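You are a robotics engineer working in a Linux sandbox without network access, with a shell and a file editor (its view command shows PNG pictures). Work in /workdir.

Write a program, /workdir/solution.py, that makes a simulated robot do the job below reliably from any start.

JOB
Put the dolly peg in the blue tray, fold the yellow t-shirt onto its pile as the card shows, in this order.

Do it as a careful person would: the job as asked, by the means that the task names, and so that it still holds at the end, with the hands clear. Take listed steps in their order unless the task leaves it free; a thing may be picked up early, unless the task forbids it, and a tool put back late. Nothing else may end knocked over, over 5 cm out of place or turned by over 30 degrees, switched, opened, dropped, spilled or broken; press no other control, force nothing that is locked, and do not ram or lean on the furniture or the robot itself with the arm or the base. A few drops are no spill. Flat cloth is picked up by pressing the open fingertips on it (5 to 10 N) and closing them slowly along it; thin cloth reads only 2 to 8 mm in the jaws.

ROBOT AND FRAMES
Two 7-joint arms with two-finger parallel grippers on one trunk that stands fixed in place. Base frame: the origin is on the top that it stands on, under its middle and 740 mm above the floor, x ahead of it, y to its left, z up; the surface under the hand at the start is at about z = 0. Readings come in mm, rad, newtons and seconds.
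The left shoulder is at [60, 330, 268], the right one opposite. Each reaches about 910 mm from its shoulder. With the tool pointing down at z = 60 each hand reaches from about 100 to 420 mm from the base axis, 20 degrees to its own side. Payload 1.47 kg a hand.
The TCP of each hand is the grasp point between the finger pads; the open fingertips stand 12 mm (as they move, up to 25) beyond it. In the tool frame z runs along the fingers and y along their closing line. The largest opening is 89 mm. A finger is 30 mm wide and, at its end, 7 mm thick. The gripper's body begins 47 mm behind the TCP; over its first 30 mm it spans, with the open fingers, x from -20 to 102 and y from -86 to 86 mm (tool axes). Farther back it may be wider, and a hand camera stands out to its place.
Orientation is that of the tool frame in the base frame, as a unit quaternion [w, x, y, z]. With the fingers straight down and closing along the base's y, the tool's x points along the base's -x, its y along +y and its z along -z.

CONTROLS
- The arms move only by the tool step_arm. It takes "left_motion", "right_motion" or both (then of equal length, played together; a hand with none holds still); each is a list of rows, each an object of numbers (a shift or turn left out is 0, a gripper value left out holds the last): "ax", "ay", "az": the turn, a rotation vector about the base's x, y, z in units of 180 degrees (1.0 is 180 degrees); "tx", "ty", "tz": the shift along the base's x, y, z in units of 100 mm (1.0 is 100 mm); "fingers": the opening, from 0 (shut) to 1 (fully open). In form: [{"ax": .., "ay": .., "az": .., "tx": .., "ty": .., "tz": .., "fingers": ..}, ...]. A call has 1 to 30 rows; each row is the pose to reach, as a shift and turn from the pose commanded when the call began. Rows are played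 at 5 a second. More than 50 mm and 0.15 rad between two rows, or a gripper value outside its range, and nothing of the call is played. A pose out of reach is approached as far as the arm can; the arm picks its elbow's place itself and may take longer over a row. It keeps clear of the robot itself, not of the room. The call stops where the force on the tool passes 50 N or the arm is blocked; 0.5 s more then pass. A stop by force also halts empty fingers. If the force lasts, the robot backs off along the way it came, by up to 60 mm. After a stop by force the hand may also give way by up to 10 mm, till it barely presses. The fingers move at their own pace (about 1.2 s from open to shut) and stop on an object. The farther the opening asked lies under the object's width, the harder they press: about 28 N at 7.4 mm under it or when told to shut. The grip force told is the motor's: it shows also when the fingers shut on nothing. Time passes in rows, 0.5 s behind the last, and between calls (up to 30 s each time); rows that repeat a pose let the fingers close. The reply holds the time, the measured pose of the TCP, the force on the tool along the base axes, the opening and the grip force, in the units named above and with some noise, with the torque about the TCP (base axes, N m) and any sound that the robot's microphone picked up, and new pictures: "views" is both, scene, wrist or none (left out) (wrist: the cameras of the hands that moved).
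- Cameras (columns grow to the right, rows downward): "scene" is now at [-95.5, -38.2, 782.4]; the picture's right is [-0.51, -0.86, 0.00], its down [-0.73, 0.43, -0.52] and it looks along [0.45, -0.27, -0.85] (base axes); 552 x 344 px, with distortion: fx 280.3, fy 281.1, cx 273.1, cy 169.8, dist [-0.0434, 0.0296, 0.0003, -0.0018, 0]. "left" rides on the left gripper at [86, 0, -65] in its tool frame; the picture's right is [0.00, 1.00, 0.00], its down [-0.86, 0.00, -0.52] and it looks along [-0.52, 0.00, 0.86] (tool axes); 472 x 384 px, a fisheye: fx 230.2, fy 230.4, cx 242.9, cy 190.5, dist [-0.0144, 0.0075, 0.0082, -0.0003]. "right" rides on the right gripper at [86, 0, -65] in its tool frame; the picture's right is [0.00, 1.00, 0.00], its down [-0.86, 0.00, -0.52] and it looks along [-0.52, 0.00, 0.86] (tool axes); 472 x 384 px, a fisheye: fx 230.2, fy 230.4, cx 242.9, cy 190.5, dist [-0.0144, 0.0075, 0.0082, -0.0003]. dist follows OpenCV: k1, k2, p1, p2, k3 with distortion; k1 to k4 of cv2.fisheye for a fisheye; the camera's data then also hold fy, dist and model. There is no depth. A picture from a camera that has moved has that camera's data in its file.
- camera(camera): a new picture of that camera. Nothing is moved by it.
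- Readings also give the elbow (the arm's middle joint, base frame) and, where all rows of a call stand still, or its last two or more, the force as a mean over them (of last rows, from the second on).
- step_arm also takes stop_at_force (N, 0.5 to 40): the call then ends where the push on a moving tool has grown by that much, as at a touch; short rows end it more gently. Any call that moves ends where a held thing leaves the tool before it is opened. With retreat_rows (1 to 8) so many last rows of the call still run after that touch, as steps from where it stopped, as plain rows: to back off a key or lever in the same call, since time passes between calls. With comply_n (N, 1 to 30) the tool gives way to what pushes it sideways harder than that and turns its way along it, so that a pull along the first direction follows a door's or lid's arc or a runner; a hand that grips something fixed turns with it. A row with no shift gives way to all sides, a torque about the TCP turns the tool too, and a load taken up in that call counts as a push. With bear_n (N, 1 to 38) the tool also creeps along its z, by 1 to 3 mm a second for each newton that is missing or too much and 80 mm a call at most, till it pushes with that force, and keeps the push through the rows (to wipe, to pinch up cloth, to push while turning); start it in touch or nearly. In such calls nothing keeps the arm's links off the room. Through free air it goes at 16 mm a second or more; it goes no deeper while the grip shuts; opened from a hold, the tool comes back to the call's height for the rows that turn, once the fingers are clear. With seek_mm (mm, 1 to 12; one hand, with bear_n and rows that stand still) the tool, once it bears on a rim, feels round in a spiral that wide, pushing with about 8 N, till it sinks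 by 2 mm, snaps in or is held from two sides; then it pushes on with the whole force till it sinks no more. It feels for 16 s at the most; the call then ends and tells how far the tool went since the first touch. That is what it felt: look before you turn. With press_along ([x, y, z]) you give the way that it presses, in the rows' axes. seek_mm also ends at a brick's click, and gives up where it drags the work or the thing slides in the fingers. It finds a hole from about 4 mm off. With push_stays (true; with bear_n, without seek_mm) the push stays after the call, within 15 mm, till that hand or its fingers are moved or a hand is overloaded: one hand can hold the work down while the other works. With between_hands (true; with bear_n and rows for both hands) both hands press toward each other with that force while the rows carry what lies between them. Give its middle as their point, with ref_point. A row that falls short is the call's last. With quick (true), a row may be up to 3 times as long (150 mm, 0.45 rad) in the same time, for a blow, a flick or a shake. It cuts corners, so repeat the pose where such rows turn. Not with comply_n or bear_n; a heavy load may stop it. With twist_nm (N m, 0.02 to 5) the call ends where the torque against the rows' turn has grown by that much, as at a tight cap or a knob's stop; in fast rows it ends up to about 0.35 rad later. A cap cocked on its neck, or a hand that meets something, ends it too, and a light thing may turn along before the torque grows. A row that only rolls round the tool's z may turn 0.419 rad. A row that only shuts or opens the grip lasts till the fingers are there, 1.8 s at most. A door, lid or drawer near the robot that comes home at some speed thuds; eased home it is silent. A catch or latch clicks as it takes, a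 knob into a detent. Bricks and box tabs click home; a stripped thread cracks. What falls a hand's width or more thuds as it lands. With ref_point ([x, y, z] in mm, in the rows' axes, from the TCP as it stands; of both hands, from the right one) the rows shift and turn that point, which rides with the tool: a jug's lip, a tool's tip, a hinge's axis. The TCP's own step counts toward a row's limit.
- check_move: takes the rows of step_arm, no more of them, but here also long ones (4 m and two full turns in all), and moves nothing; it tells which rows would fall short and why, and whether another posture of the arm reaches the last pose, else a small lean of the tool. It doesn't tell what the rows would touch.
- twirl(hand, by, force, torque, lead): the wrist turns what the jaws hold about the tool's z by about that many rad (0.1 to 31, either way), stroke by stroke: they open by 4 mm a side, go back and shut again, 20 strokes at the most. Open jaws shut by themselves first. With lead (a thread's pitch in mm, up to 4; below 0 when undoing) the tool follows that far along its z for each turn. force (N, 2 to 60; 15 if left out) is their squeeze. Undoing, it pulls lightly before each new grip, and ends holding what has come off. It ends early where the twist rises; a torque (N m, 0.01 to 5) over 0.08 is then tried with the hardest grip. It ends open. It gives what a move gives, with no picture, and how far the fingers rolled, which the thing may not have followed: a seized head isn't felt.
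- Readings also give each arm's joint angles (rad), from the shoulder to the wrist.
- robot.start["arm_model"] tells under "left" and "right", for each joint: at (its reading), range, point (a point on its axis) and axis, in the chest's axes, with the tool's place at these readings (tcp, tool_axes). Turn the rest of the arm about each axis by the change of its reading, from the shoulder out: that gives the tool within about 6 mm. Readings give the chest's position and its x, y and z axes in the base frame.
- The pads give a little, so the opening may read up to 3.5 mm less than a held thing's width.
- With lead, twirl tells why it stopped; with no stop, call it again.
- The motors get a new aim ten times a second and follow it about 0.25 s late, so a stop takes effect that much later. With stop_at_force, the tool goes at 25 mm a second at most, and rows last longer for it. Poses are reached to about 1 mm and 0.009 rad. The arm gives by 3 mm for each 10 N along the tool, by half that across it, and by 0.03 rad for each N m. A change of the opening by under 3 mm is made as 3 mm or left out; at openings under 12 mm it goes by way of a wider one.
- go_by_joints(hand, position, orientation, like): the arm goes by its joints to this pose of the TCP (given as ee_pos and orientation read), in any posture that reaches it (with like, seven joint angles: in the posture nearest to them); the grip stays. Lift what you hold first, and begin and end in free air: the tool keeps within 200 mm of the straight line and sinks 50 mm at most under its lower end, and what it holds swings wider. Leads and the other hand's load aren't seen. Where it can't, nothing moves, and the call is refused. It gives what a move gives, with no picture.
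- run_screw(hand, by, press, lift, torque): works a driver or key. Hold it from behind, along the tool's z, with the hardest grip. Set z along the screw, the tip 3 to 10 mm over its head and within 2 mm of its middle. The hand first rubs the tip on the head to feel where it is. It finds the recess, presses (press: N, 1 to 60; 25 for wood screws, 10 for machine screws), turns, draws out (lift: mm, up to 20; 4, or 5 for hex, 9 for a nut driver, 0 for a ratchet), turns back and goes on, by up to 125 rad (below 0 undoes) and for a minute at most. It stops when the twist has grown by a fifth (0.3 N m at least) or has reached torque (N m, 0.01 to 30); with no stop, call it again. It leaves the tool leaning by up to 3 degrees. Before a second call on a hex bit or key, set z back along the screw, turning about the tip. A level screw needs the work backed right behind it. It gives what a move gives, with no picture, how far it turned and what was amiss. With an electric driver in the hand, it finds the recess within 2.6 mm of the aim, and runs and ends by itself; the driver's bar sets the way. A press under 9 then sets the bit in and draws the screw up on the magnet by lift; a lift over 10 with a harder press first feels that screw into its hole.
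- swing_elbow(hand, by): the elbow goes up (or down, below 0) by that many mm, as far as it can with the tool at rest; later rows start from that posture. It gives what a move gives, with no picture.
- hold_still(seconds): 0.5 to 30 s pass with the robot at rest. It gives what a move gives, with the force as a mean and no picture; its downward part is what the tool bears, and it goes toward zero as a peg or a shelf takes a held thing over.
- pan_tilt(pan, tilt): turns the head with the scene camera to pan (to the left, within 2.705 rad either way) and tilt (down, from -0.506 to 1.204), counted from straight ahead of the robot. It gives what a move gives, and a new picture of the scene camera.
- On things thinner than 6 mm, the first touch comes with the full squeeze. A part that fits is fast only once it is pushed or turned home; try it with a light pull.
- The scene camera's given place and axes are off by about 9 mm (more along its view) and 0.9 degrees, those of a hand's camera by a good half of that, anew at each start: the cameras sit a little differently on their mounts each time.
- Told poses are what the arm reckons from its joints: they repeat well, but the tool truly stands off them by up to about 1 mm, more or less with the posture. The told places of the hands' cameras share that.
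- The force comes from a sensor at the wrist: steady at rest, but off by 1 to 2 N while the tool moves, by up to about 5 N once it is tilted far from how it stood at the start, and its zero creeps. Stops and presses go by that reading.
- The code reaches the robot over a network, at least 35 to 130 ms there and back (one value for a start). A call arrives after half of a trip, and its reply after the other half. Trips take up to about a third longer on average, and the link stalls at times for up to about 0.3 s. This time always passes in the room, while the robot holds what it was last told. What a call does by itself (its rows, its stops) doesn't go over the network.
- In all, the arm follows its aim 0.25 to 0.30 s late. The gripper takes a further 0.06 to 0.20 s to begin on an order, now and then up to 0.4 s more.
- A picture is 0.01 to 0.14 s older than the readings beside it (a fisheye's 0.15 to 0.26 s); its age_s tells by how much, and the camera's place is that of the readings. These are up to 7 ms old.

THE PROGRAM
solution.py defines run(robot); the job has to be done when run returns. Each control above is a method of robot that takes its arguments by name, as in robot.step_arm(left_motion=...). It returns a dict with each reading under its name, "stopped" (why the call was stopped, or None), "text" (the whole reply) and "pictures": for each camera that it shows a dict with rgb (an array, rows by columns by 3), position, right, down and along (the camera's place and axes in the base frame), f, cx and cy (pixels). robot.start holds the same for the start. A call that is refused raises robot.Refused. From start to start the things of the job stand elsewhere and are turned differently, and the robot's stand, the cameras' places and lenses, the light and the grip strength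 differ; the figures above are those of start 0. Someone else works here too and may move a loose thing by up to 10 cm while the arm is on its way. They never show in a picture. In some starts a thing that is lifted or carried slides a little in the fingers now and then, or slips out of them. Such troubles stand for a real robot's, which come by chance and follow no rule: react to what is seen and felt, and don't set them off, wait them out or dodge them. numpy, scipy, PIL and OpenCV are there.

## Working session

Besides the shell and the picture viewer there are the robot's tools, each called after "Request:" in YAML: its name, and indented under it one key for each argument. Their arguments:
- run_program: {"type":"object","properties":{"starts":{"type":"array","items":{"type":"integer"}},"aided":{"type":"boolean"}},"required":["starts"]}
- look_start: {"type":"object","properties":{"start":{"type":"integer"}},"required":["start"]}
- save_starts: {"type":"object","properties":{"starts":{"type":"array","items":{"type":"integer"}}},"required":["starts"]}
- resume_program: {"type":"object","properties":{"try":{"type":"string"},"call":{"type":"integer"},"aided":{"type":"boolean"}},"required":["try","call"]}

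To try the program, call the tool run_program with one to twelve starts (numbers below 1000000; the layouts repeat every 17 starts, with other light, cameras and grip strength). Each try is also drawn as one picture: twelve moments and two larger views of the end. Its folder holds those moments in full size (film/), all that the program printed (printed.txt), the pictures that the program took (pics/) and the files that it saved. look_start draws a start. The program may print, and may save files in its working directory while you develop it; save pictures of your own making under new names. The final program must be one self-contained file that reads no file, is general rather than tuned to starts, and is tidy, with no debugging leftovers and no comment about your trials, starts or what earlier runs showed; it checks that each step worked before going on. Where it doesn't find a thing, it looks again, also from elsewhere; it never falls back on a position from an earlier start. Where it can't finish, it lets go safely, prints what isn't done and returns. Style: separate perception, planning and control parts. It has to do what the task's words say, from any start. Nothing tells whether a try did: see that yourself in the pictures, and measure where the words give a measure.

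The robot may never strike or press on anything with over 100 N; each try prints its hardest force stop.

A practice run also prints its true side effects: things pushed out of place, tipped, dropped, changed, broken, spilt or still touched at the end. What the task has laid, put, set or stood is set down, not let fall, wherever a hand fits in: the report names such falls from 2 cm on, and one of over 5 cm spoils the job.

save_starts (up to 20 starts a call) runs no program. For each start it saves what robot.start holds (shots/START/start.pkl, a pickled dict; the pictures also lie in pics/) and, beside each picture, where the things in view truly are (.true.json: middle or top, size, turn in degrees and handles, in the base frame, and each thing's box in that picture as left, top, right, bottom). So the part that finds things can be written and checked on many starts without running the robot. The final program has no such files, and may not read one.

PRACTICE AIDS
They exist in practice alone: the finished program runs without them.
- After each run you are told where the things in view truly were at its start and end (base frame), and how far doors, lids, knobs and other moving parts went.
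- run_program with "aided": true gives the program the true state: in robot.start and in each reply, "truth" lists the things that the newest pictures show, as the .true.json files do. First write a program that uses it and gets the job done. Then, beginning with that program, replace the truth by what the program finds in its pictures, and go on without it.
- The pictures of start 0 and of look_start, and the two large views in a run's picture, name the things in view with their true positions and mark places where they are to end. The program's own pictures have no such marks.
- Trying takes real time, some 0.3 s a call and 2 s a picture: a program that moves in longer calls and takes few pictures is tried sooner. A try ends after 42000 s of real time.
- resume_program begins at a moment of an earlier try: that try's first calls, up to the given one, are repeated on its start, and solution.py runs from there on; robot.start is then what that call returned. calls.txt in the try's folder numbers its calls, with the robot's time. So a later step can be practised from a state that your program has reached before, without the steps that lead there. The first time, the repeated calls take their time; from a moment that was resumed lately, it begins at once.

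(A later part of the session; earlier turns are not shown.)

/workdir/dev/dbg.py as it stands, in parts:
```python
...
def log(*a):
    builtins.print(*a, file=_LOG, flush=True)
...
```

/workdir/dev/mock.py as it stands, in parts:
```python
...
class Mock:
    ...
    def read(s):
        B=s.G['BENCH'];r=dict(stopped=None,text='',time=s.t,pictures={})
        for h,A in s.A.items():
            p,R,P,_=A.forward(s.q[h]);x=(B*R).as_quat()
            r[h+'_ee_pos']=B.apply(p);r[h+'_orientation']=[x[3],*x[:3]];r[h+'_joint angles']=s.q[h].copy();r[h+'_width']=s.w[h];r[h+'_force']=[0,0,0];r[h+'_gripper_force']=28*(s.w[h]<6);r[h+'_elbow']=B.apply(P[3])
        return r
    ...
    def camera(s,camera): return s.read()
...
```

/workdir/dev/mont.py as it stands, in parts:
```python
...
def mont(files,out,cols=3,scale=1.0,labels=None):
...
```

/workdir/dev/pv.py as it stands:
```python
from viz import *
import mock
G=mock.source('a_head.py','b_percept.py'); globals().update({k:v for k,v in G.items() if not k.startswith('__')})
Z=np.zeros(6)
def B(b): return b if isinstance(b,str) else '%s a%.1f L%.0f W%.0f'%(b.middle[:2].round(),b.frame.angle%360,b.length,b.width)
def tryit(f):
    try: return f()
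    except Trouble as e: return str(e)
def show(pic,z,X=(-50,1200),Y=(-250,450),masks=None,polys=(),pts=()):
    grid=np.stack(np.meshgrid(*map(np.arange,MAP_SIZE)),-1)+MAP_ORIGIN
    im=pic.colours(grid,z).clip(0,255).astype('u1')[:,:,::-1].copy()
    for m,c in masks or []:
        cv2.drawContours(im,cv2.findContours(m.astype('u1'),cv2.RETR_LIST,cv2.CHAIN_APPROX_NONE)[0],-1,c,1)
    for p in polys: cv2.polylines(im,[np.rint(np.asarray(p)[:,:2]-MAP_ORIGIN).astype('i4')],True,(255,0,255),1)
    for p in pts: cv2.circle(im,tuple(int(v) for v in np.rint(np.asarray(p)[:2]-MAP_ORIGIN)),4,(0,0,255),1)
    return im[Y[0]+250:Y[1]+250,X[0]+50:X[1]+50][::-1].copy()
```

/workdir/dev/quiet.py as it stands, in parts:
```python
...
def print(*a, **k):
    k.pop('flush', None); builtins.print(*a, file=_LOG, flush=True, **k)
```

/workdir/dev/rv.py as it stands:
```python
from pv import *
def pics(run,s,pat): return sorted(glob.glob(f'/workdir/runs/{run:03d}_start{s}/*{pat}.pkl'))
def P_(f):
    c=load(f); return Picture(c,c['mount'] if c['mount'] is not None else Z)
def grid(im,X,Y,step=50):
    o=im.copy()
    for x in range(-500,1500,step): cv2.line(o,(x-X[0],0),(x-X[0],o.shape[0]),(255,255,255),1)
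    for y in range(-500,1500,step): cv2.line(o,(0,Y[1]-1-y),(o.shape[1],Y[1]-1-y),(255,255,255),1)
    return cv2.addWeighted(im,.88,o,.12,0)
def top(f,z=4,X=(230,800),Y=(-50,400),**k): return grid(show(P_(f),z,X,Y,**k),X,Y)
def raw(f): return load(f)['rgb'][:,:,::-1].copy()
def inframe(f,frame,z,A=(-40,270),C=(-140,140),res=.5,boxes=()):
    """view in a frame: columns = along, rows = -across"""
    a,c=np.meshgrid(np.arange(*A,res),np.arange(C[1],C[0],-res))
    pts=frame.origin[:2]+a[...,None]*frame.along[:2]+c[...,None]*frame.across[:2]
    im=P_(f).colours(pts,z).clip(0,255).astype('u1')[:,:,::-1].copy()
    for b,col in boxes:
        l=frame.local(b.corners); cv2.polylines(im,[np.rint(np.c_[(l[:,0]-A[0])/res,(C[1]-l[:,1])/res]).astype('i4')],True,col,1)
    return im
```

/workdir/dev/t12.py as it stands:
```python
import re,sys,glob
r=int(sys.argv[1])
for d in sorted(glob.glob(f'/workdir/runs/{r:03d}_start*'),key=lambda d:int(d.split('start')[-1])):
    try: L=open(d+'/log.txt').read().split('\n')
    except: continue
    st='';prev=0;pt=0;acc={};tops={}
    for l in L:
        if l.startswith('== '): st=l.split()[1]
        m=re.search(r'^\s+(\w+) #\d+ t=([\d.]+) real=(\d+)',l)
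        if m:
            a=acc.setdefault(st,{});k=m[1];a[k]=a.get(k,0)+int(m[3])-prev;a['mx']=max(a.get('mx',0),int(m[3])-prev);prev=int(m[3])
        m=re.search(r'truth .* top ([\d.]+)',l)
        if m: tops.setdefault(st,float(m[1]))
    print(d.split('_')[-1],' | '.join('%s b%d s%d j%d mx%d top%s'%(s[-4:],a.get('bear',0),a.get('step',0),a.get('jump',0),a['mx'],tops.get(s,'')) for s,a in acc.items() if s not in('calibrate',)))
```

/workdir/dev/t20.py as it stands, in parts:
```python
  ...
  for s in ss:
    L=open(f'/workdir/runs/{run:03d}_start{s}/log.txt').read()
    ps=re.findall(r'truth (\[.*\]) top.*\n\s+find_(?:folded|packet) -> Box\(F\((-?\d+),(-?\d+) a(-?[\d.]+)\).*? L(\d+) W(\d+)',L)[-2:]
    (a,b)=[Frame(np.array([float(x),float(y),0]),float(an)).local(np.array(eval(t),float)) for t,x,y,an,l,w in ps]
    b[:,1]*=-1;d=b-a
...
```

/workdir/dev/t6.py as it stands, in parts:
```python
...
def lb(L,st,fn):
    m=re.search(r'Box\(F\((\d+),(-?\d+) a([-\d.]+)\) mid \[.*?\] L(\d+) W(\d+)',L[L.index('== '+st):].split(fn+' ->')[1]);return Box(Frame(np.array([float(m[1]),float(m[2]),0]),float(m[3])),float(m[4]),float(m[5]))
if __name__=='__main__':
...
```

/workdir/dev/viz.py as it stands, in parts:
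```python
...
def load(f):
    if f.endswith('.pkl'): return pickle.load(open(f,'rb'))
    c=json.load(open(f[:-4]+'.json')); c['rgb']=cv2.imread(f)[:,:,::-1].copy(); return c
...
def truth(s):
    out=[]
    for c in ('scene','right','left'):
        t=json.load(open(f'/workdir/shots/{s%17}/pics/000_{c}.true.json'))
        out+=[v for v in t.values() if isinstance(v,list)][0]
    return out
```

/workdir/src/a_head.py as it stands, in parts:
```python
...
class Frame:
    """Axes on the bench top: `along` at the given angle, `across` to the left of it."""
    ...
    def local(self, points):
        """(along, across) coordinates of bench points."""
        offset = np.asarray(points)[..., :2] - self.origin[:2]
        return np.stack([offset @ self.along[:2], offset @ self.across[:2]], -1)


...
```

```bash
cd /workdir/dev; export PYTHONPATH=.:$PYTHONPATH; python fin.py 21 3 14 5 12 15 16
```

```text
3 34_stack_right pile moved [ 0.5 -0. ] 0 pts [[177, 67], [177, -102], [150, 35], [161, -50], [228, -19]] top 100.0 mid [103.  -4.]
3 39_see_stacked pile moved [ 0.5 -0. ] 0 pts [[179, 66], [177, -102], [150, 34], [161, -51], [228, -18]] top 80.0 mid [103.  -2.]
3 40_post pile moved [ 0.5 -0. ] 0 pts [[179, 66], [177, -102], [150, 34], [161, -51], [228, -18]] top 80.0 mid [103.  -2.]
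14 34_stack_right pile moved [-0.5 -0. ] 0 pts [[186, 93], [176, -95], [125, 46], [128, -66], [198, -48]] top 114.0 mid [95. -5.]
14 39_see_stacked pile moved [-0.5 -0. ] 0 pts [[189, 86], [176, -95], [125, 46], [128, -66], [198, -48]] top 73.0 mid [93. -2.]
14 40_post pile moved [-0.5 -0. ] 0 pts [[189, 86], [176, -95], [125, 46], [128, -66], [198, -48]] top 73.0 mid [93. -2.]
5 34_stack_right pile moved [ 0.5 -1. ] 0 pts [[189, 59], [177, -90], [159, 17], [162, -42], [227, 2]] top 100.0 mid [107.  -3.]
5 39_see_stacked pile moved [ 0.5 -1. ] 0 pts [[188, 60], [177, -90], [159, 17], [162, -43], [227, 2]] top 84.0 mid [107.  -1.]
5 40_post pile moved [ 0.5 -1. ] 0 pts [[188, 60], [178, -91], [159, 17], [161, -43], [227, 1]] top 84.0 mid [107.  -1.]
12 34_stack_right pile moved [-0.5  0. ] 0 pts [[188, 51], [195, -102], [149, 32], [168, -39], [224, 0]] top 96.0 mid [109.  -3.]
12 39_see_stacked pile moved [-0.5  0. ] 0 pts [[188, 51], [195, -102], [149, 31], [168, -39], [225, 0]] top 87.0 mid [109.  -2.]
12 40_post pile moved [-0.5  0. ] 0 pts [[188, 51], [195, -102], [149, 31], [168, -39], [225, 0]] top 87.0 mid [109.  -2.]
12 41_post pile moved [-0.5  0. ] 0 pts [[188, 51], [195, -102], [149, 31], [168, -39], [225, 0]] top 87.0 mid [109.  -2.]
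15 34_stack_right pile moved [ 0.5 -0. ] 0 pts [[197, 67], [181, -107], [146, 35], [166, -31], [225, -8]] top 105.0 mid [105.  -4.]
15 39_see_stacked pile moved [ 0.5 -0. ] 0 pts [[196, 68], [181, -107], [146, 35], [166, -31], [224, -6]] top 83.0 mid [103.  -1.]
15 40_post pile moved [ 0.5 -0. ] 0 pts [[196, 68], [181, -107], [146, 35], [166, -31], [224, -6]] top 83.0 mid [103.  -1.]
15 41_post pile moved [ 0.5 -0. ] 0 pts [[196, 68], [181, -107], [146, 35], [166, -31], [224, -6]] top 83.0 mid [103.  -1.]
16 34_stack_right pile moved [-0.5  0. ] 0 pts [[190, 53], [176, -87], [115, 47], [143, -40], [214, -13]] top 115.0 mid [97.  3.]
16 39_see_stacked pile moved [-0.5  0. ] 0 pts [[190, 53], [176, -87], [116, 47], [143, -40], [214, -11]] top 82.0 mid [96.  8.]
16 40_post pile moved [-0.5  0. ] 0 pts [[190, 53], [176, -87], [116, 47], [143, -40], [214, -11]] top 82.0 mid [96.  8.]
```

View /workdir/dev/m1.png

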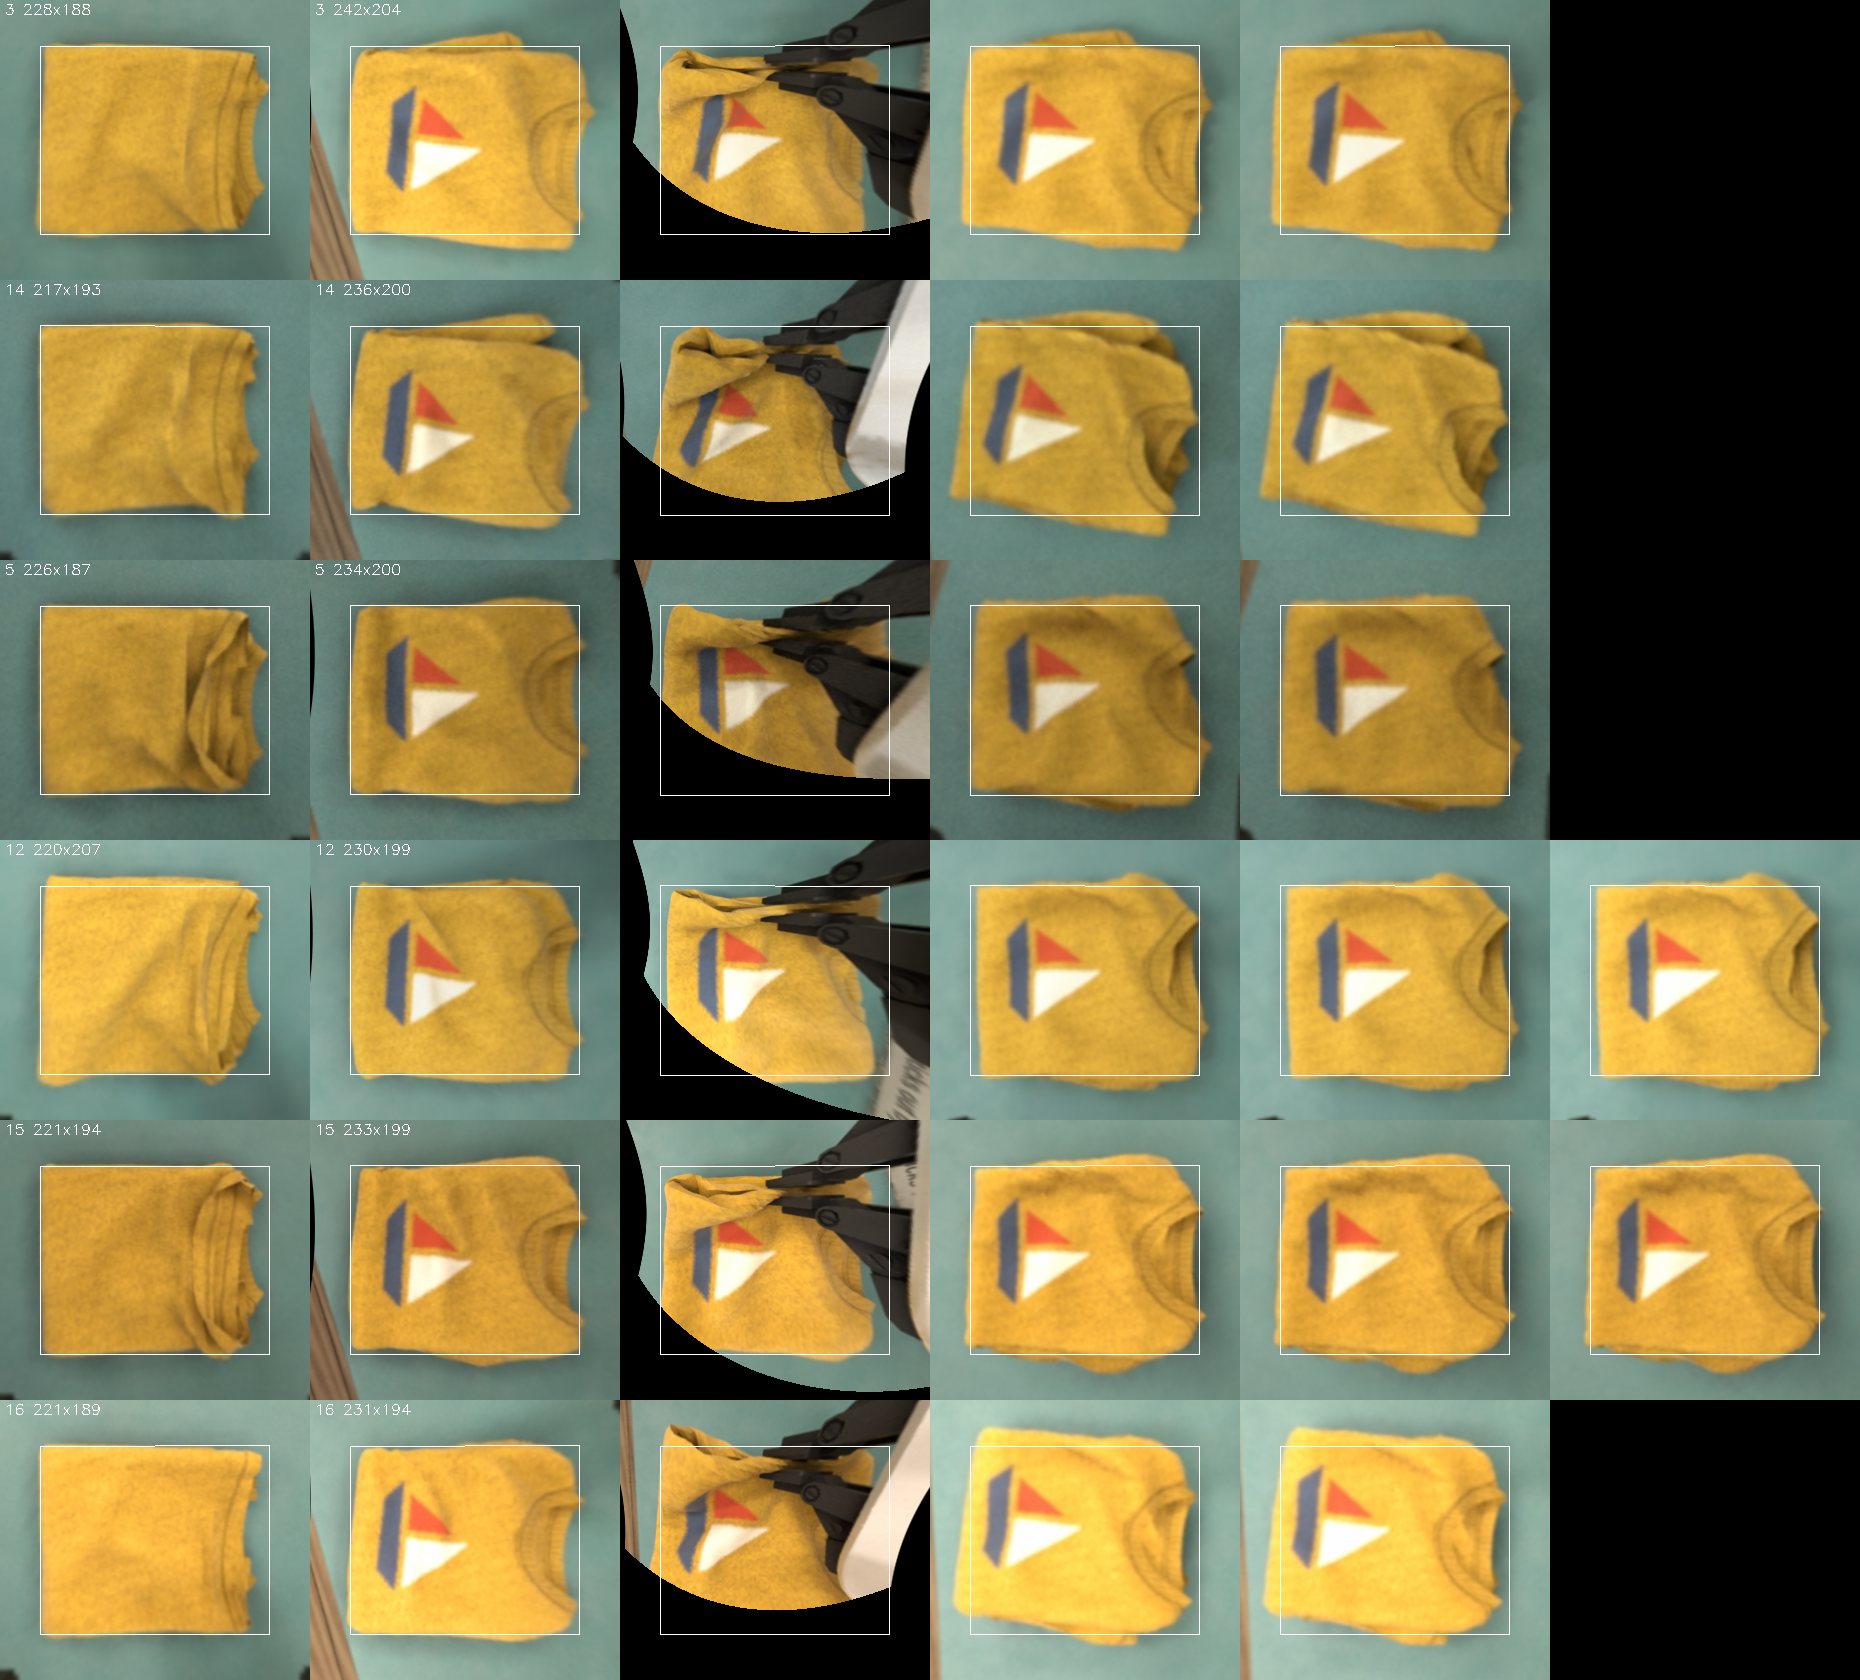

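```bash
cd /workdir/dev; export PYTHONPATH=.:$PYTHONPATH; cat rv.py; cat > t23.py <<'E'
"""truth points at each look, in the fitted frame"""
from rv import *
import re
run=int(sys.argv[1])
for s in map(int,sys.argv[2:]):
    L=open(f'/workdir/runs/{run:03d}_start{s}/log.txt').read()
    print(s)
    for t,k,x,y,an,rest in re.findall(r'truth (\[.*\]) top.*\n\s+find_(shirt|half_folded|folded|packet) -> \w*\(?F\((-?\d+),(-?\d+) a(-?[\d.]+)\)(.*)',L):
        print('   %-12s'%k,Frame(np.array([float(x),float(y),0]),float(an)).local(np.array(eval(t),float)).round().astype(int).tolist(),re.sub(r'mid \[.*?\]','',rest))
E
python t23.py 21 3 14 5 12 15 16; cat > t24.py <<'E'
from rv import *
import re
run=int(sys.argv[1]);ims=[];lab=[]
for s in map(int,sys.argv[2:]):
    L=open(f'/workdir/runs/{run:03d}_start{s}/log.txt').read()
    for nm,x,y,a in re.findall(r'pic (\S+_see_(?:half_folded|strip)) #\d+\n(?:\s+truth.*\n)?\s+find_\w+ -> \w+\(F\((-?\d+),(-?\d+) a(-?[\d.]+)\)',L):
        fr=Frame(np.array([float(x),float(y),0]),float(a)); h='half' in nm
        ims.append(inframe(f'/workdir/runs/{run:03d}_start{s}/{nm}.pkl',fr,5,A=(-15,460),C=(-20,340) if h else (-115,245),res=1));lab.append(str(s))
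mont(ims,'m1.png',4,1,lab)
E
python t24.py 21 3 14 5 12 15 16
```

```text
from pv import *
def pics(run,s,pat): return sorted(glob.glob(f'/workdir/runs/{run:03d}_start{s}/*{pat}.pkl'))
def P_(f):
    c=load(f); return Picture(c,c['mount'] if c['mount'] is not None else Z)
def grid(im,X,Y,step=50):
    o=im.copy()
    for x in range(-500,1500,step): cv2.line(o,(x-X[0],0),(x-X[0],o.shape[0]),(255,255,255),1)
    for y in range(-500,1500,step): cv2.line(o,(0,Y[1]-1-y),(o.shape[1],Y[1]-1-y),(255,255,255),1)
    return cv2.addWeighted(im,.88,o,.12,0)
def top(f,z=4,X=(230,800),Y=(-50,400),**k): return grid(show(P_(f),z,X,Y,**k),X,Y)
def raw(f): return load(f)['rgb'][:,:,::-1].copy()
def inframe(f,frame,z,A=(-40,270),C=(-140,140),res=.5,boxes=()):
    """view in a frame: columns = along, rows = -across"""
    a,c=np.meshgrid(np.arange(*A,res),np.arange(C[1],C[0],-res))
    pts=frame.origin[:2]+a[...,None]*frame.along[:2]+c[...,None]*frame.across[:2]
    im=P_(f).colours(pts,z).clip(0,255).astype('u1')[:,:,::-1].copy()
    for b,col in boxes:
        l=frame.local(b.corners); cv2.polylines(im,[np.rint(np.c_[(l[:,0]-A[0])/res,(C[1]-l[:,1])/res]).astype('i4')],True,col,1)
    return im
3
   shirt        [[3, 165], [3, -167], [349, -254], [349, 251], [438, -1]]  {'length': 449, 'width': 333, 'shoulder': 424}
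   half_folded  [[9, 82], [-8, 234], [331, 339], [346, 159], [430, 95]]  corner [ -7. 237.] tip [322. 347.])
   folded       [[7, -10], [-6, 34], [321, -50], [340, 65], [426, 2]]   L439 W179 top6) flank 90
   folded       [[188, -6], [214, 47], [123, -49], [131, 65], [214, 0]]   L228 W188 top14) flank 95
   folded       [[185, 59], [177, -88], [154, 39], [181, -51], [236, -26]]   L242 W204 top14) flank 108
14
   shirt        [[1, 166], [1, -166], [347, -253], [347, 252], [436, 0]]  {'length': 448, 'width': 332, 'shoulder': 424}
   half_folded  [[8, 72], [-10, 240], [335, 343], [335, 163], [422, 97]]  corner [-10. 241.] tip [325. 348.])
   folded       [[5, -23], [-4, 28], [321, -60], [338, 71], [425, 6]]   L438 W175 top6) flank 89
   folded       [[207, -26], [214, 48], [108, -56], [119, 77], [207, 14]]   L217 W193 top14) flank 97
   folded       [[202, 88], [188, -72], [130, 50], [159, -66], [226, -37]]   L236 W200 top14) flank 104
5
   shirt        [[0, 166], [0, -166], [346, -253], [346, 252], [435, 0]]  {'length': 447, 'width': 331, 'shoulder': 422}
   half_folded  [[19, 80], [-3, 243], [329, 336], [337, 161], [426, 92]]  corner [ -4. 243.] tip [318. 341.])
   folded       [[16, -16], [-4, 30], [320, -43], [336, 69], [424, 1]]   L435 W181 top6) flank 92
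   folded       [[202, -18], [205, 49], [117, -47], [129, 66], [214, -4]]   L226 W187 top14) flank 93
   folded       [[190, 56], [170, -78], [155, 25], [169, -49], [231, 0]]   L234 W200 top14) flank 102
12
   shirt        [[-1, 165], [1, -168], [348, -252], [344, 253], [434, 1]]  {'length': 448, 'width': 332, 'shoulder': 423}
   half_folded  [[4, 71], [-8, 231], [332, 343], [337, 160], [425, 99]]  corner [ -7. 236.] tip [324. 347.])
   folded       [[3, -24], [-6, 43], [321, -47], [337, 63], [424, 1]]   L438 W184 top6) flank 94
   folded       [[187, -16], [215, 59], [122, -34], [120, 72], [208, 11]]   L220 W207 top14) flank 103
   folded       [[186, 40], [177, -54], [147, 33], [167, -46], [225, -10]]   L230 W199 top14) flank 100
15
   shirt        [[1, 166], [1, -166], [347, -253], [347, 252], [436, 0]]  {'length': 449, 'width': 332, 'shoulder': 424}
   half_folded  [[18, 70], [-9, 241], [332, 340], [339, 161], [425, 97]]  corner [ -8. 242.] tip [321. 346.])
   folded       [[15, -22], [-8, 28], [320, -57], [332, 62], [423, 6]]   L437 W176 top6) flank 90
   folded       [[204, -22], [209, 51], [111, -52], [119, 68], [210, 15]]   L221 W194 top14) flank 95
   folded       [[199, 64], [181, -101], [144, 41], [177, -36], [225, -13]]   L233 W199 top14) flank 101
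16
   shirt        [[1, 165], [1, -167], [347, -254], [347, 251], [436, -1]]  {'length': 447, 'width': 332, 'shoulder': 422}
   half_folded  [[3, 66], [-5, 238], [332, 336], [343, 159], [427, 94]]  corner [ -4. 242.] tip [322. 343.])
   folded       [[2, -24], [-5, 30], [321, -45], [341, 66], [424, 0]]   L438 W179 top6) flank 90
   folded       [[211, -22], [215, 47], [109, -43], [121, 70], [205, 5]]   L221 W189 top14) flank 94
   folded       [[201, 54], [185, -78], [119, 42], [170, -46], [222, -15]]   L231 W194 top14) flank 99
```

View /workdir/dev/m1.png

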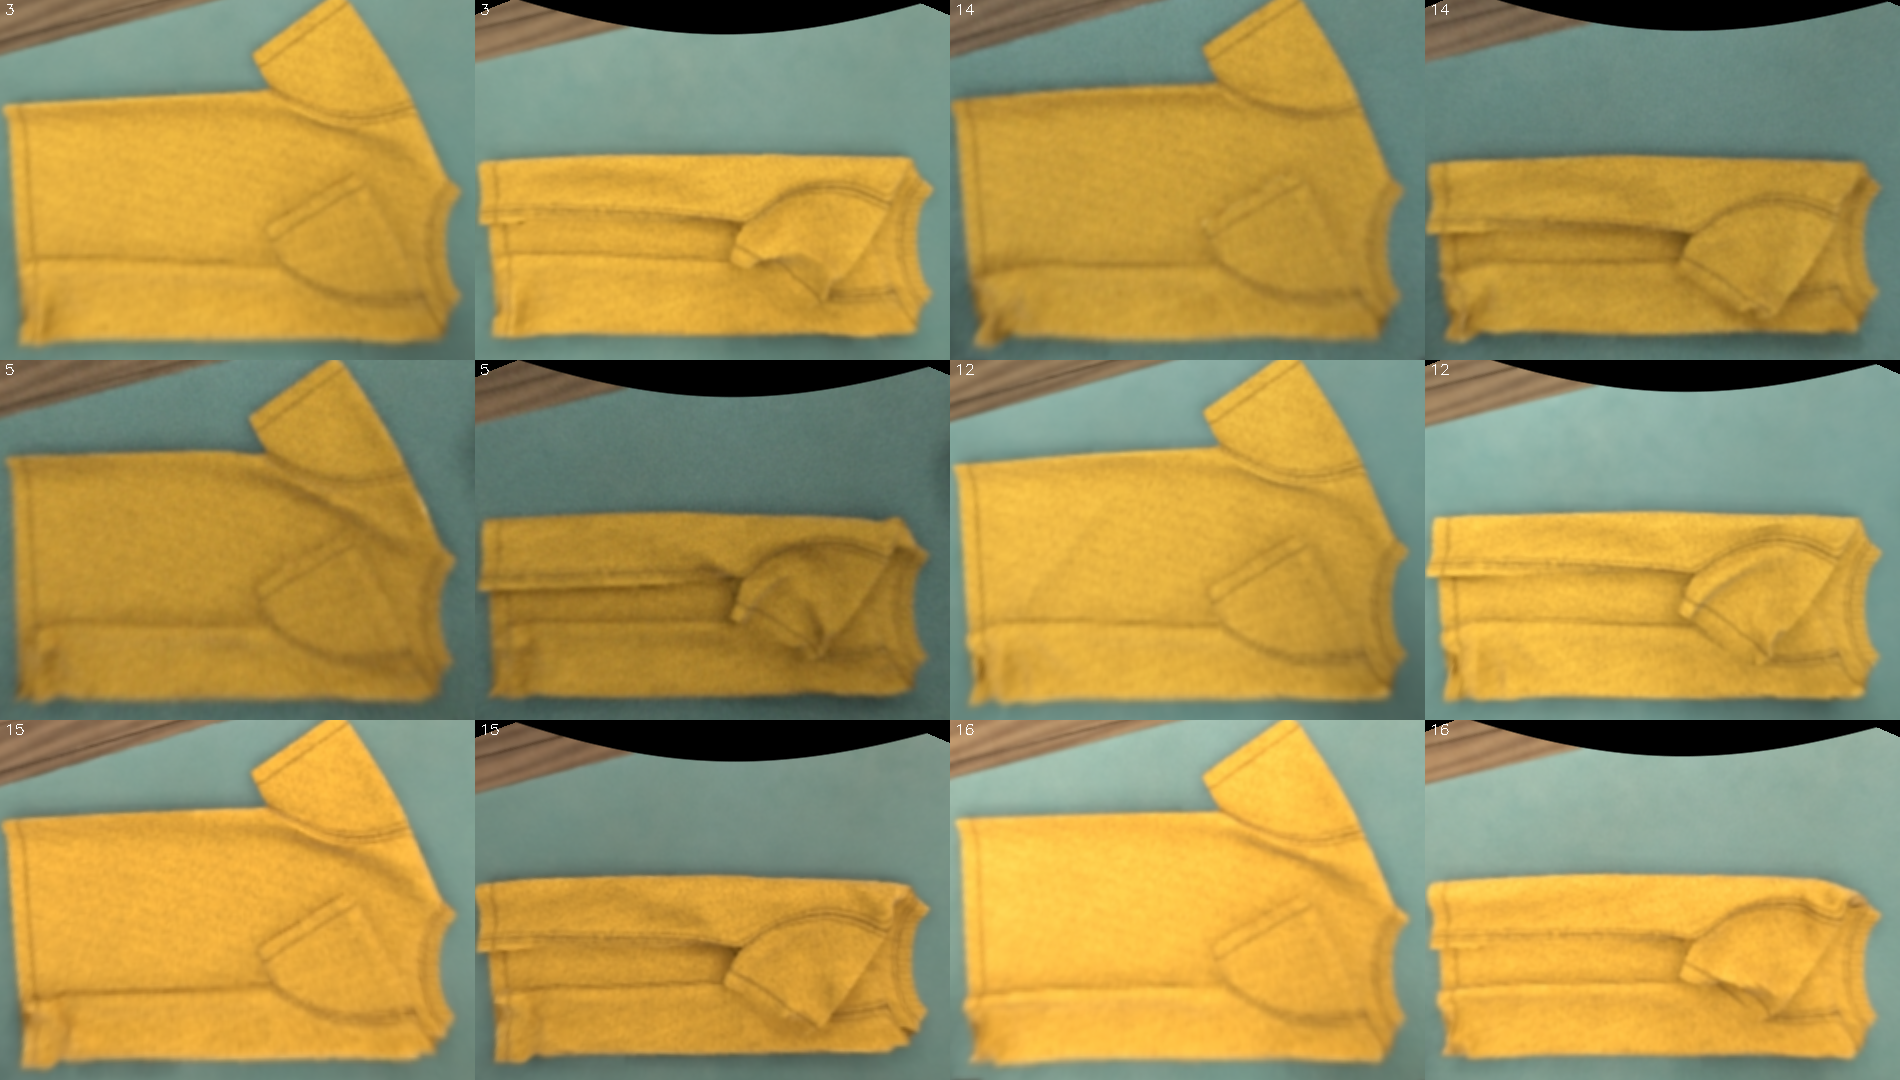

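```bash
cd /workdir/dev; export PYTHONPATH=.:$PYTHONPATH; for s in 3 14 11 5 12 15 16 6 9; do echo "-- $s"; awk '/^== flip/,/HELD flip/' ../runs/021_start$s/log.txt | grep -A1 "^  bear" | grep -v '^--' | sed -e 's/q7=[-0-9.]*//g; s/real=[0-9]*//; s/  */ /g' | paste - - | sed -n '1p;$p' | cut -c1-230; done; python - <<'E'
from rv import *
t=load(pics(21,3,'see_spread')[0])['truth']
for x in t: print({k:v for k,v in x.items() if k not in('box',)})
t=load(pics(21,3,'see_stacked')[-1])['truth']
for x in t: print({k:v for k,v in x.items() if k not in('box',)})
E
```

```text
-- 3
 bear #126 t=194.2 l [406 204 10] F[ 0 -1 6] w44.0 eY276 | r [381 66 9] F[ 0 -1 5] w43.5 eY-180	 torque l [-9. 2. 4.] tilt 0.3 z 9.6 r [ 17. -12. -0.] tilt 0.7 z 8.9
 bear #128 t=197.1 l [408 204 11] F[ 1 -2 8] w18.4 eY275 | r [382 68 10] F[-1 1 9] w18.4 eY-181	 torque l [-12. 2. 3.] tilt 0.6 z 11.1 r [ 12. -13. 1.] tilt 0.7 z 9.5
-- 14
 bear #127 t=188.1 l [417 210 8] F[0 0 5] w44.0 eY277 | r [382 70 8] F[ 0 -2 6] w44.0 eY-176	 torque l [-16. -12. 6.] tilt 0.4 z 8.4 r [12. -3. 4.] tilt 1.2 z 8.3
 bear #129 t=190.9 l [419 210 10] F[ 1 -2 8] w18.0 eY276 | r [383 71 9] F[ 2 -1 7] w17.6 eY-177	 torque l [-16. -6. 7.] tilt 0.9 z 10.0 r [11. -8. -1.] tilt 1.1 z 9.4
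-- 11
 bear #125 t=195.5 l [415 199 9] F[0 0 5] w44.5 eY273 | r [380 55 9] F[-1 -2 6] w44.5 eY-180	 torque l [-14. 3. 4.] tilt 0.5 z 8.7 r [18. -6. 7.] tilt 1.6 z 8.6
 bear #127 t=198.7 l [416 199 10] F[ 1 -1 8] w18.5 eY274 | r [381 57 10] F[ 2 -1 6] w16.8 eY-181	 torque l [-13. 1. 4.] tilt 0.5 z 10.0 r [11. -9. 3.] tilt 1.5 z 10.0
-- 5
 bear #129 t=199.6 l [407 215 10] F[0 0 6] w44.1 eY279 | r [378 80 8] F[ 0 -1 6] w44.5 eY-175	 torque l [-14. -4. 6.] tilt 0.4 z 9.5 r [19. -1. -0.] tilt 0.4 z 7.5
 bear #132 t=204.5 l [409 216 11] F[1 0 8] w8.4 eY278 | r [379 81 9] F[0 1 7] w9.1 eY-175	 torque l [-11. -7. 5.] tilt 0.7 z 10.7 r [ 3. -2. -2.] tilt 0.4 z 8.8
-- 12
 bear #126 t=199.5 l [410 212 9] F[ 0 -1 5] w43.9 eY278 | r [376 57 8] F[ 0 -1 6] w44.4 eY-179	 torque l [-6. 12. 3.] tilt 0.4 z 8.9 r [15. -5. 7.] tilt 1.4 z 8.4
 bear #128 t=202.4 l [412 212 11] F[ 1 -2 9] w18.5 eY278 | r [377 59 10] F[ 2 -2 8] w17.3 eY-181	 torque l [-7. 9. 4.] tilt 0.6 z 10.7 r [ 13. -11. 5.] tilt 1.4 z 9.5
-- 15
 bear #129 t=190.2 l [414 221 8] F[0 0 5] w44.4 eY280 | r [376 81 8] F[0 0 6] w44.9 eY-175	 torque l [-9. -1. 5.] tilt 0.2 z 7.9 r [15. 5. 2.] tilt 0.3 z 7.6
 bear #132 t=194.4 l [416 222 9] F[ 1 -2 7] w9.7 eY281 | r [376 83 9] F[2 0 9] w9.9 eY-177	 torque l [-8. -1. 4.] tilt 0.9 z 9.4 r [4. 2. 4.] tilt 0.4 z 8.8
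-- 16
 bear #127 t=191.2 l [411 211 9] F[ 0 -1 5] w44.4 eY278 | r [378 75 8] F[-1 -2 6] w44.4 eY-176	 torque l [-3. -1. 3.] tilt 0.6 z 8.5 r [18. -8. 4.] tilt 0.6 z 7.9
 bear #129 t=194.1 l [413 211 10] F[1 0 9] w17.2 eY278 | r [379 77 9] F[ 1 -2 9] w18.8 eY-177	 torque l [-8. -3. 4.] tilt 0.8 z 9.5 r [ 17. -12. 4.] tilt 0.6 z 9.2
-- 6
 bear #127 t=189.0 l [422 213 10] F[0 0 4] w44.4 eY275 | r [387 81 8] F[-1 -1 6] w44.8 eY-174	 torque l [-6. -1. 3.] tilt 0.8 z 9.8 r [17. 4. 3.] tilt 0.1 z 7.7
 bear #129 t=191.8 l [426 214 11] F[ 1 -2 9] w16.6 eY276 | r [387 82 9] F[1 0 8] w18.1 eY-175	 torque l [-13. 2. 5.] tilt 1.1 z 10.6 r [11. 0. -1.] tilt 0.2 z 9.1
-- 9
 bear #127 t=180.6 l [414 206 9] F[0 0 4] w44.8 eY277 | r [388 65 8] F[0 0 4] w44.5 eY-178	 torque l [-10. -0. 4.] tilt 0.4 z 8.8 r [18. 2. 4.] tilt 0.9 z 8.2
 bear #129 t=183.5 l [416 206 10] F[ 1 -2 8] w18.4 eY277 | r [389 66 9] F[ 1 -1 8] w17.6 eY-179	 torque l [-7. -1. 6.] tilt 0.7 z 10.2 r [ 12. -10. 2.] tilt 0.8 z 9.1
{'name': 'dolly peg', 'centre': [297.0, 25.0, 12.0], 'size': [100.0, 16.0, 16.0], 'yaw': -128.0, 'tilt': 0, 'foot_top_z': [4.0, 20.0]}
{'name': 'dolly tray', 'top': [297.0, 28.0, 4.0], 'size': [94.0, 144.0], 'yaw': 142.0}
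{'name': 'yellow t-shirt', 'centre': [413.0, -294.0, 2.0], 'corners': [[459.0, -13.0, 2.0], [153.0, -197.0, 3.0], [510.0, -554.0, 3.0], [694.0, -248.0, 2.0]], 'top_z': 8.0, 'own_corners': [[694.0, -248.0, 2.0], [459.0, -13.0, 2.0], [153.0, -197.0, 3.0], [510.0, -554.0, 3.0]], 'lies_open': 1.0, 'neck': [269.0, -438.0, 2.0]}
{'name': 'blue tray', 'centre': [297.0, 28.0, 15.0], 'size': [100.0, 150.0, 30.0], 'yaw': 142.0, 'tilt': 0, 'foot_top_z': [0.0, 30.0]}
{'name': 'dolly peg', 'centre': [297.0, 25.0, 12.0], 'size': [100.0, 16.0, 16.0], 'yaw': -128.0, 'tilt': 0, 'foot_top_z': [4.0, 20.0]}
{'name': 'dolly tray', 'top': [297.0, 28.0, 4.0], 'size': [94.0, 144.0], 'yaw': 142.0}
{'name': 'yellow t-shirt', 'centre': [743.0, -545.0, 52.0], 'corners': [[592.0, -528.0, 52.0], [701.0, -687.0, 50.0], [871.0, -547.0, 60.0], [773.0, -417.0, 53.0]], 'top_z': 80.0, 'own_corners': [[728.0, -646.0, 43.0], [622.0, -516.0, 44.0], [730.0, -603.0, 48.0], [667.0, -545.0, 52.0]], 'lies_open': 0.32, 'neck': [636.0, -613.0, 43.0]}
{'name': 'folded yellow t-shirt', 'centre': [735.0, -554.0, 31.0], 'size': [189.0, 229.0, 21.0], 'yaw': 130.0, 'tilt': 0, 'foot_top_z': [21.0, 42.0]}
{'name': 'blue tray', 'centre': [297.0, 28.0, 15.0], 'size': [100.0, 150.0, 30.0], 'yaw': 142.0, 'tilt': 0, 'foot_top_z': [0.0, 30.0]}
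{'name': 'folded yellow t-shirt', 'centre': [735.0, -552.0, 10.0], 'size': [189.0, 229.0, 21.0], 'yaw': 127.0, 'tilt': 0, 'foot_top_z': [-2.0, 22.0]}
{'name': 'folding card', 'centre': [478.0, -796.0, 133.0], 'size': [420.0, 193.0, 265.0], 'yaw': 123.0, 'tilt': 0, 'foot_top_z': [0.0, 265.0]}
```

```bash
cd /workdir/dev; export PYTHONPATH=.:$PYTHONPATH; python t12.py 21; python - <<'E'
import glob,os,re,time
for r in (2,3,4,5,6,14,17,18,19,20,21):
    ds=sorted(glob.glob(f'/workdir/runs/{r:03d}_start*'))
    out=[]
    for d in ds:
        try: L=open(d+'/log.txt').read()
        except: continue
        m=re.findall(r't=([\d.]+) real=(\d+)',L)
        if m: out.append('%s/%d'%(m[-1][1],float(m[-1][0])))
    print(r,time.strftime('%d %H:%M',time.gmtime(max(os.path.getmtime(d) for d in ds))),' '.join(out))
E
nproc
```

```text
start3 _peg b0 s83 j74 mx16 top | read b0 s0 j14 mx14 top8.0 | over b392 s1330 j26 mx242 top8.0 | lded b0 s4 j8 mx8 top23.0 | side b210 s702 j20 mx144 top23.0 | trip b0 s4 j6 mx6 top30.0 | _hem b403 s1195 j32 mx274 top30.0 | cket b0 s5 j15 mx15 top37.0 | flip b760 s1743 j39 mx299 top37.0 | pped b0 s8 j35 mx12 top37.0 | tack b601 s1148 j5 mx222 top37.0 | cked b0 s4 j23 mx12 top80.0 | post b68 s36 j15 mx51 top80.0
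start4 _peg b0 s88 j74 mx14 top | read b0 s0 j12 mx12 top8.0 | over b417 s1635 j27 mx418 top8.0 | lded b0 s5 j7 mx7 top23.0 | side b305 s902 j20 mx345 top23.0 | trip b0 s6 j10 mx10 top28.0 | _hem b443 s48 j30 mx143 top28.0
start5 _peg b0 s90 j83 mx16 top | read b0 s0 j15 mx15 top8.0 | over b571 s1270 j31 mx221 top8.0 | lded b0 s4 j9 mx9 top23.0 | side b245 s670 j22 mx199 top23.0 | trip b0 s4 j4 mx4 top30.0 | _hem b785 s1249 j33 mx339 top30.0 | cket b0 s7 j13 mx13 top46.0 | flip b977 s1071 j43 mx297 top46.0 | pped b0 s8 j42 mx15 top36.0 | tack b796 s1106 j7 mx235 top36.0 | cked b0 s3 j14 mx9 top84.0 | post b41 s25 j12 mx22 top84.0
start6 _peg b0 s85 j88 mx18 top | read b0 s0 j14 mx14 top8.0 | over b318 s1420 j27 mx212 top8.0 | lded b0 s4 j9 mx9 top21.0 | side b181 s676 j24 mx124 top21.0 | trip b0 s4 j4 mx4 top30.0 | _hem b421 s1467 j32 mx263 top30.0 | cket b0 s8 j13 mx13 top37.0 | flip b772 s1603 j42 mx387 top37.0 | pped b0 s10 j41 mx13 top35.0 | tack b705 s1162 j6 mx208 top35.0 | cked b0 s4 j14 mx9 top95.0 | post b66 s50 j27 mx21 top95.0
start7 _peg b0 s89 j79 mx17 top | read b0 s0 j11 mx11 top8.0 | over b316 s34 j18 mx166 top8.0
start8 _peg b0 s81 j74 mx14 top | read b0 s0 j15 mx15 top8.0 | over b533 s1600 j26 mx412 top8.0 | lded b0 s6 j10 mx10 top20.0 | side b368 s1171 j21 mx303 top20.0 | trip b0 s4 j4 mx4 top34.0 | _hem b1157 s21 j21 mx317 top34.0
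start9 _peg b0 s76 j72 mx16 top | read b0 s0 j11 mx11 top8.0 | over b312 s1269 j22 mx242 top8.0 | lded b0 s5 j11 mx11 top21.0 | side b161 s549 j23 mx130 top21.0 | trip b0 s5 j6 mx6 top43.0 | _hem b337 s1025 j31 mx243 top43.0 | cket b0 s3 j10 mx10 top39.0 | flip b742 s2177 j32 mx428 top39.0 | pped b0 s9 j31 mx10 top35.0 | tack b262 s1151 j3 mx230 top35.0 | cked b0 s4 j14 mx9 top94.0 | post b186 s126 j27 mx73 top94.0
start11 _peg b0 s88 j73 mx15 top | read b0 s0 j11 mx11 top8.0 | over b633 s1228 j26 mx524 top8.0 | lded b0 s4 j7 mx7 top28.0 | side b149 s681 j19 mx153 top28.0 | trip b0 s5 j5 mx5 top28.0 | _hem b523 s1351 j27 mx374 top28.0 | cket b0 s4 j10 mx10 top38.0 | flip b790 s1429 j36 mx317 top38.0 | pped b0 s8 j31 mx11 top37.0 | tack b643 s1259 j4 mx228 top37.0 | cked b0 s3 j14 mx8 top90.0 | post b45 s23 j10 mx26 top89.0
start12 _peg b0 s82 j72 mx14 top | read b0 s0 j14 mx14 top8.0 | over b401 s1614 j28 mx486 top8.0 | lded b0 s4 j8 mx8 top27.0 | side b302 s942 j24 mx354 top27.0 | trip b0 s9 j10 mx10 top28.0 | _hem b542 s1452 j45 mx310 top28.0 | cket b0 s7 j12 mx12 top45.0 | flip b648 s1112 j42 mx254 top45.0 | pped b0 s9 j37 mx13 top36.0 | tack b632 s1088 j3 mx200 top36.0 | cked b0 s3 j12 mx8 top87.0 | post b41 s43 j27 mx17 top87.0
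start14 _peg b0 s99 j87 mx17 top | read b0 s0 j13 mx13 top8.0 | over b330 s1331 j28 mx218 top8.0 | lded b0 s7 j11 mx11 top30.0 | side b179 s579 j25 mx130 top30.0 | trip b0 s5 j5 mx5 top29.0 | _hem b324 s1129 j35 mx295 top29.0 | cket b0 s9 j18 mx18 top36.0 | flip b786 s1927 j47 mx385 top36.0 | pped b0 s9 j40 mx12 top34.0 | tack b368 s1057 j3 mx186 top34.0 | cked b0 s3 j16 mx10 top73.0 | post b101 s68 j15 mx73 top73.0
start15 _peg b0 s92 j80 mx18 top | read b0 s0 j12 mx12 top8.0 | over b552 s1233 j29 mx264 top8.0 | lded b0 s5 j8 mx8 top21.0 | side b262 s713 j19 mx150 top21.0 | trip b0 s4 j5 mx5 top28.0 | _hem b770 s1374 j37 mx393 top28.0 | cket b0 s7 j10 mx10 top42.0 | flip b982 s1007 j39 mx349 top42.0 | pped b0 s11 j41 mx15 top34.0 | tack b712 s1019 j5 mx181 top34.0 | cked b0 s4 j15 mx10 top83.0 | post b52 s47 j28 mx23 top83.0
start16 _peg b0 s87 j79 mx14 top | read b0 s0 j12 mx12 top8.0 | over b662 s1268 j26 mx538 top8.0 | lded b0 s5 j8 mx8 top27.0 | side b140 s645 j19 mx207 top27.0 | trip b0 s5 j7 mx7 top42.0 | _hem b443 s1397 j33 mx385 top42.0 | cket b0 s6 j13 mx13 top37.0 | flip b848 s1407 j42 mx329 top37.0 | pped b0 s8 j31 mx10 top36.0 | tack b628 s1040 j5 mx204 top36.0 | cked b0 s7 j20 mx12 top82.0 | post b88 s49 j12 mx68 top82.0
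2 28 00:53 
3 28 00:56 
4 28 00:59 
5 28 01:08 
6 28 01:27 
14 28 10:01 5540/283 4898/245 5289/245 5277/247 4700/239 4958/252 3750/183 4980/251 4866/247 5674/279
17 28 11:54 3691/219 3797/223 3829/225 4595/269 4580/258 3950/226 3963/241 3723/216 3900/234 4518/255 3978/227 4480/252
18 28 13:20 4229/221 4233/214 4580/227 4641/237 4360/222 3925/215 4500/229 4387/222 4093/231 4502/224 4662/233 3856/219
19 28 15:38 7089/227 3447/152 4249/166 6888/221 393/100 6695/212 6961/227 6937/220 7142/226 7021/219 6821/221 6672/216
20 28 18:10 7930/270 7336/256 7540/263 7956/273 8050/282 7483/278 6012/201 7247/254 7590/260 7588/258 4141/168 5067/179
21 28 21:07 9227/284 9356/304 8751/268 9267/293 9128/276 9099/284 4106/165 9345/293 9393/296 642/81 5198/171 8768/276
2
```

```bash
cd /workdir; cp solution.py dev/solution_021.py; cat > solution.py <<'E'
import time
def run(robot):
    print('begin', time.time())
    for _ in range(15):
        robot.camera(camera='scene')
    print('end', time.time())
E
```

```text
(no output)
```

Request:
run_program:
  starts: [0]
  aided: true

```text
start 0: the program ran to its end; ended at 1 s after 15 calls; force stops 0; side effects: none; picture: runs/022_start0/film.png
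truly, at the start (base frame, mm): dolly peg middle [642.0, -356.0, 8.0], turned -111.0 degrees; dolly tray top [206.0, 18.0, 4.0], turned 109.0 degrees; yellow t-shirt middle [377.0, -259.0, 2.0], its own corners (two of the hem, then the upper outer ends) [[659.0, -213.0, 2.0], [424.0, 22.0, 2.0], [118.0, -162.0, 3.0], [475.0, -519.0, 3.0]], the middle of its top edge [234.0, -402.0, 2.0], 100% lying open; folding card middle [363.0, -704.0, 133.0], turned 128.0 degrees; blue tray middle [206.0, 18.0, 15.0], turned 109.0 degrees; folded yellow t-shirt middle [725.0, -537.0, 31.0], turned 108.0 degrees; folded yellow t-shirt middle [733.0, -542.0, 10.0], turned 106.0 degrees
truly, at the end (base frame, mm): dolly peg middle [642.0, -356.0, 8.0], turned -111.0 degrees; dolly tray top [206.0, 18.0, 4.0], turned 109.0 degrees; yellow t-shirt middle [377.0, -259.0, 2.0], its own corners (two of the hem, then the upper outer ends) [[659.0, -213.0, 2.0], [424.0, 22.0, 2.0], [118.0, -162.0, 3.0], [475.0, -519.0, 3.0]], the middle of its top edge [234.0, -402.0, 2.0], 100% lying open; folding card middle [363.0, -704.0, 133.0], turned 128.0 degrees; blue tray middle [206.0, 18.0, 15.0], turned 109.0 degrees; folded yellow t-shirt middle [725.0, -537.0, 31.0], turned 108.0 degrees; folded yellow t-shirt middle [733.0, -542.0, 10.0], turned 106.0 degrees
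begin 1798493122.543005
end 1798493141.2789073
```

Request:
run_program:
  starts: [1]
  aided: true

```text
start 1: the program ran to its end; ended at 1 s after 15 calls; force stops 0; side effects: none; picture: runs/023_start1/film.png
truly, at the start (base frame, mm): dolly peg middle [668.0, -346.0, 8.0], turned 178.0 degrees; dolly tray top [348.0, -30.0, 4.0], turned 130.0 degrees; yellow t-shirt middle [413.0, -294.0, 2.0], its own corners (two of the hem, then the upper outer ends) [[694.0, -248.0, 2.0], [459.0, -13.0, 2.0], [153.0, -197.0, 3.0], [510.0, -554.0, 3.0]], the middle of its top edge [269.0, -438.0, 2.0], 100% lying open; blue tray middle [348.0, -30.0, 15.0], turned 130.0 degrees; folding card middle [314.0, -692.0, 133.0], turned 138.0 degrees
truly, at the end (base frame, mm): dolly peg middle [668.0, -346.0, 8.0], turned 178.0 degrees; dolly tray top [348.0, -30.0, 4.0], turned 130.0 degrees; yellow t-shirt middle [413.0, -294.0, 2.0], its own corners (two of the hem, then the upper outer ends) [[694.0, -248.0, 2.0], [459.0, -13.0, 2.0], [153.0, -197.0, 3.0], [510.0, -554.0, 3.0]], the middle of its top edge [269.0, -438.0, 2.0], 100% lying open; blue tray middle [348.0, -30.0, 15.0], turned 130.0 degrees; folding card middle [314.0, -692.0, 133.0], turned 138.0 degrees
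begin 1798493184.5696728
end 1798493199.9996343
```

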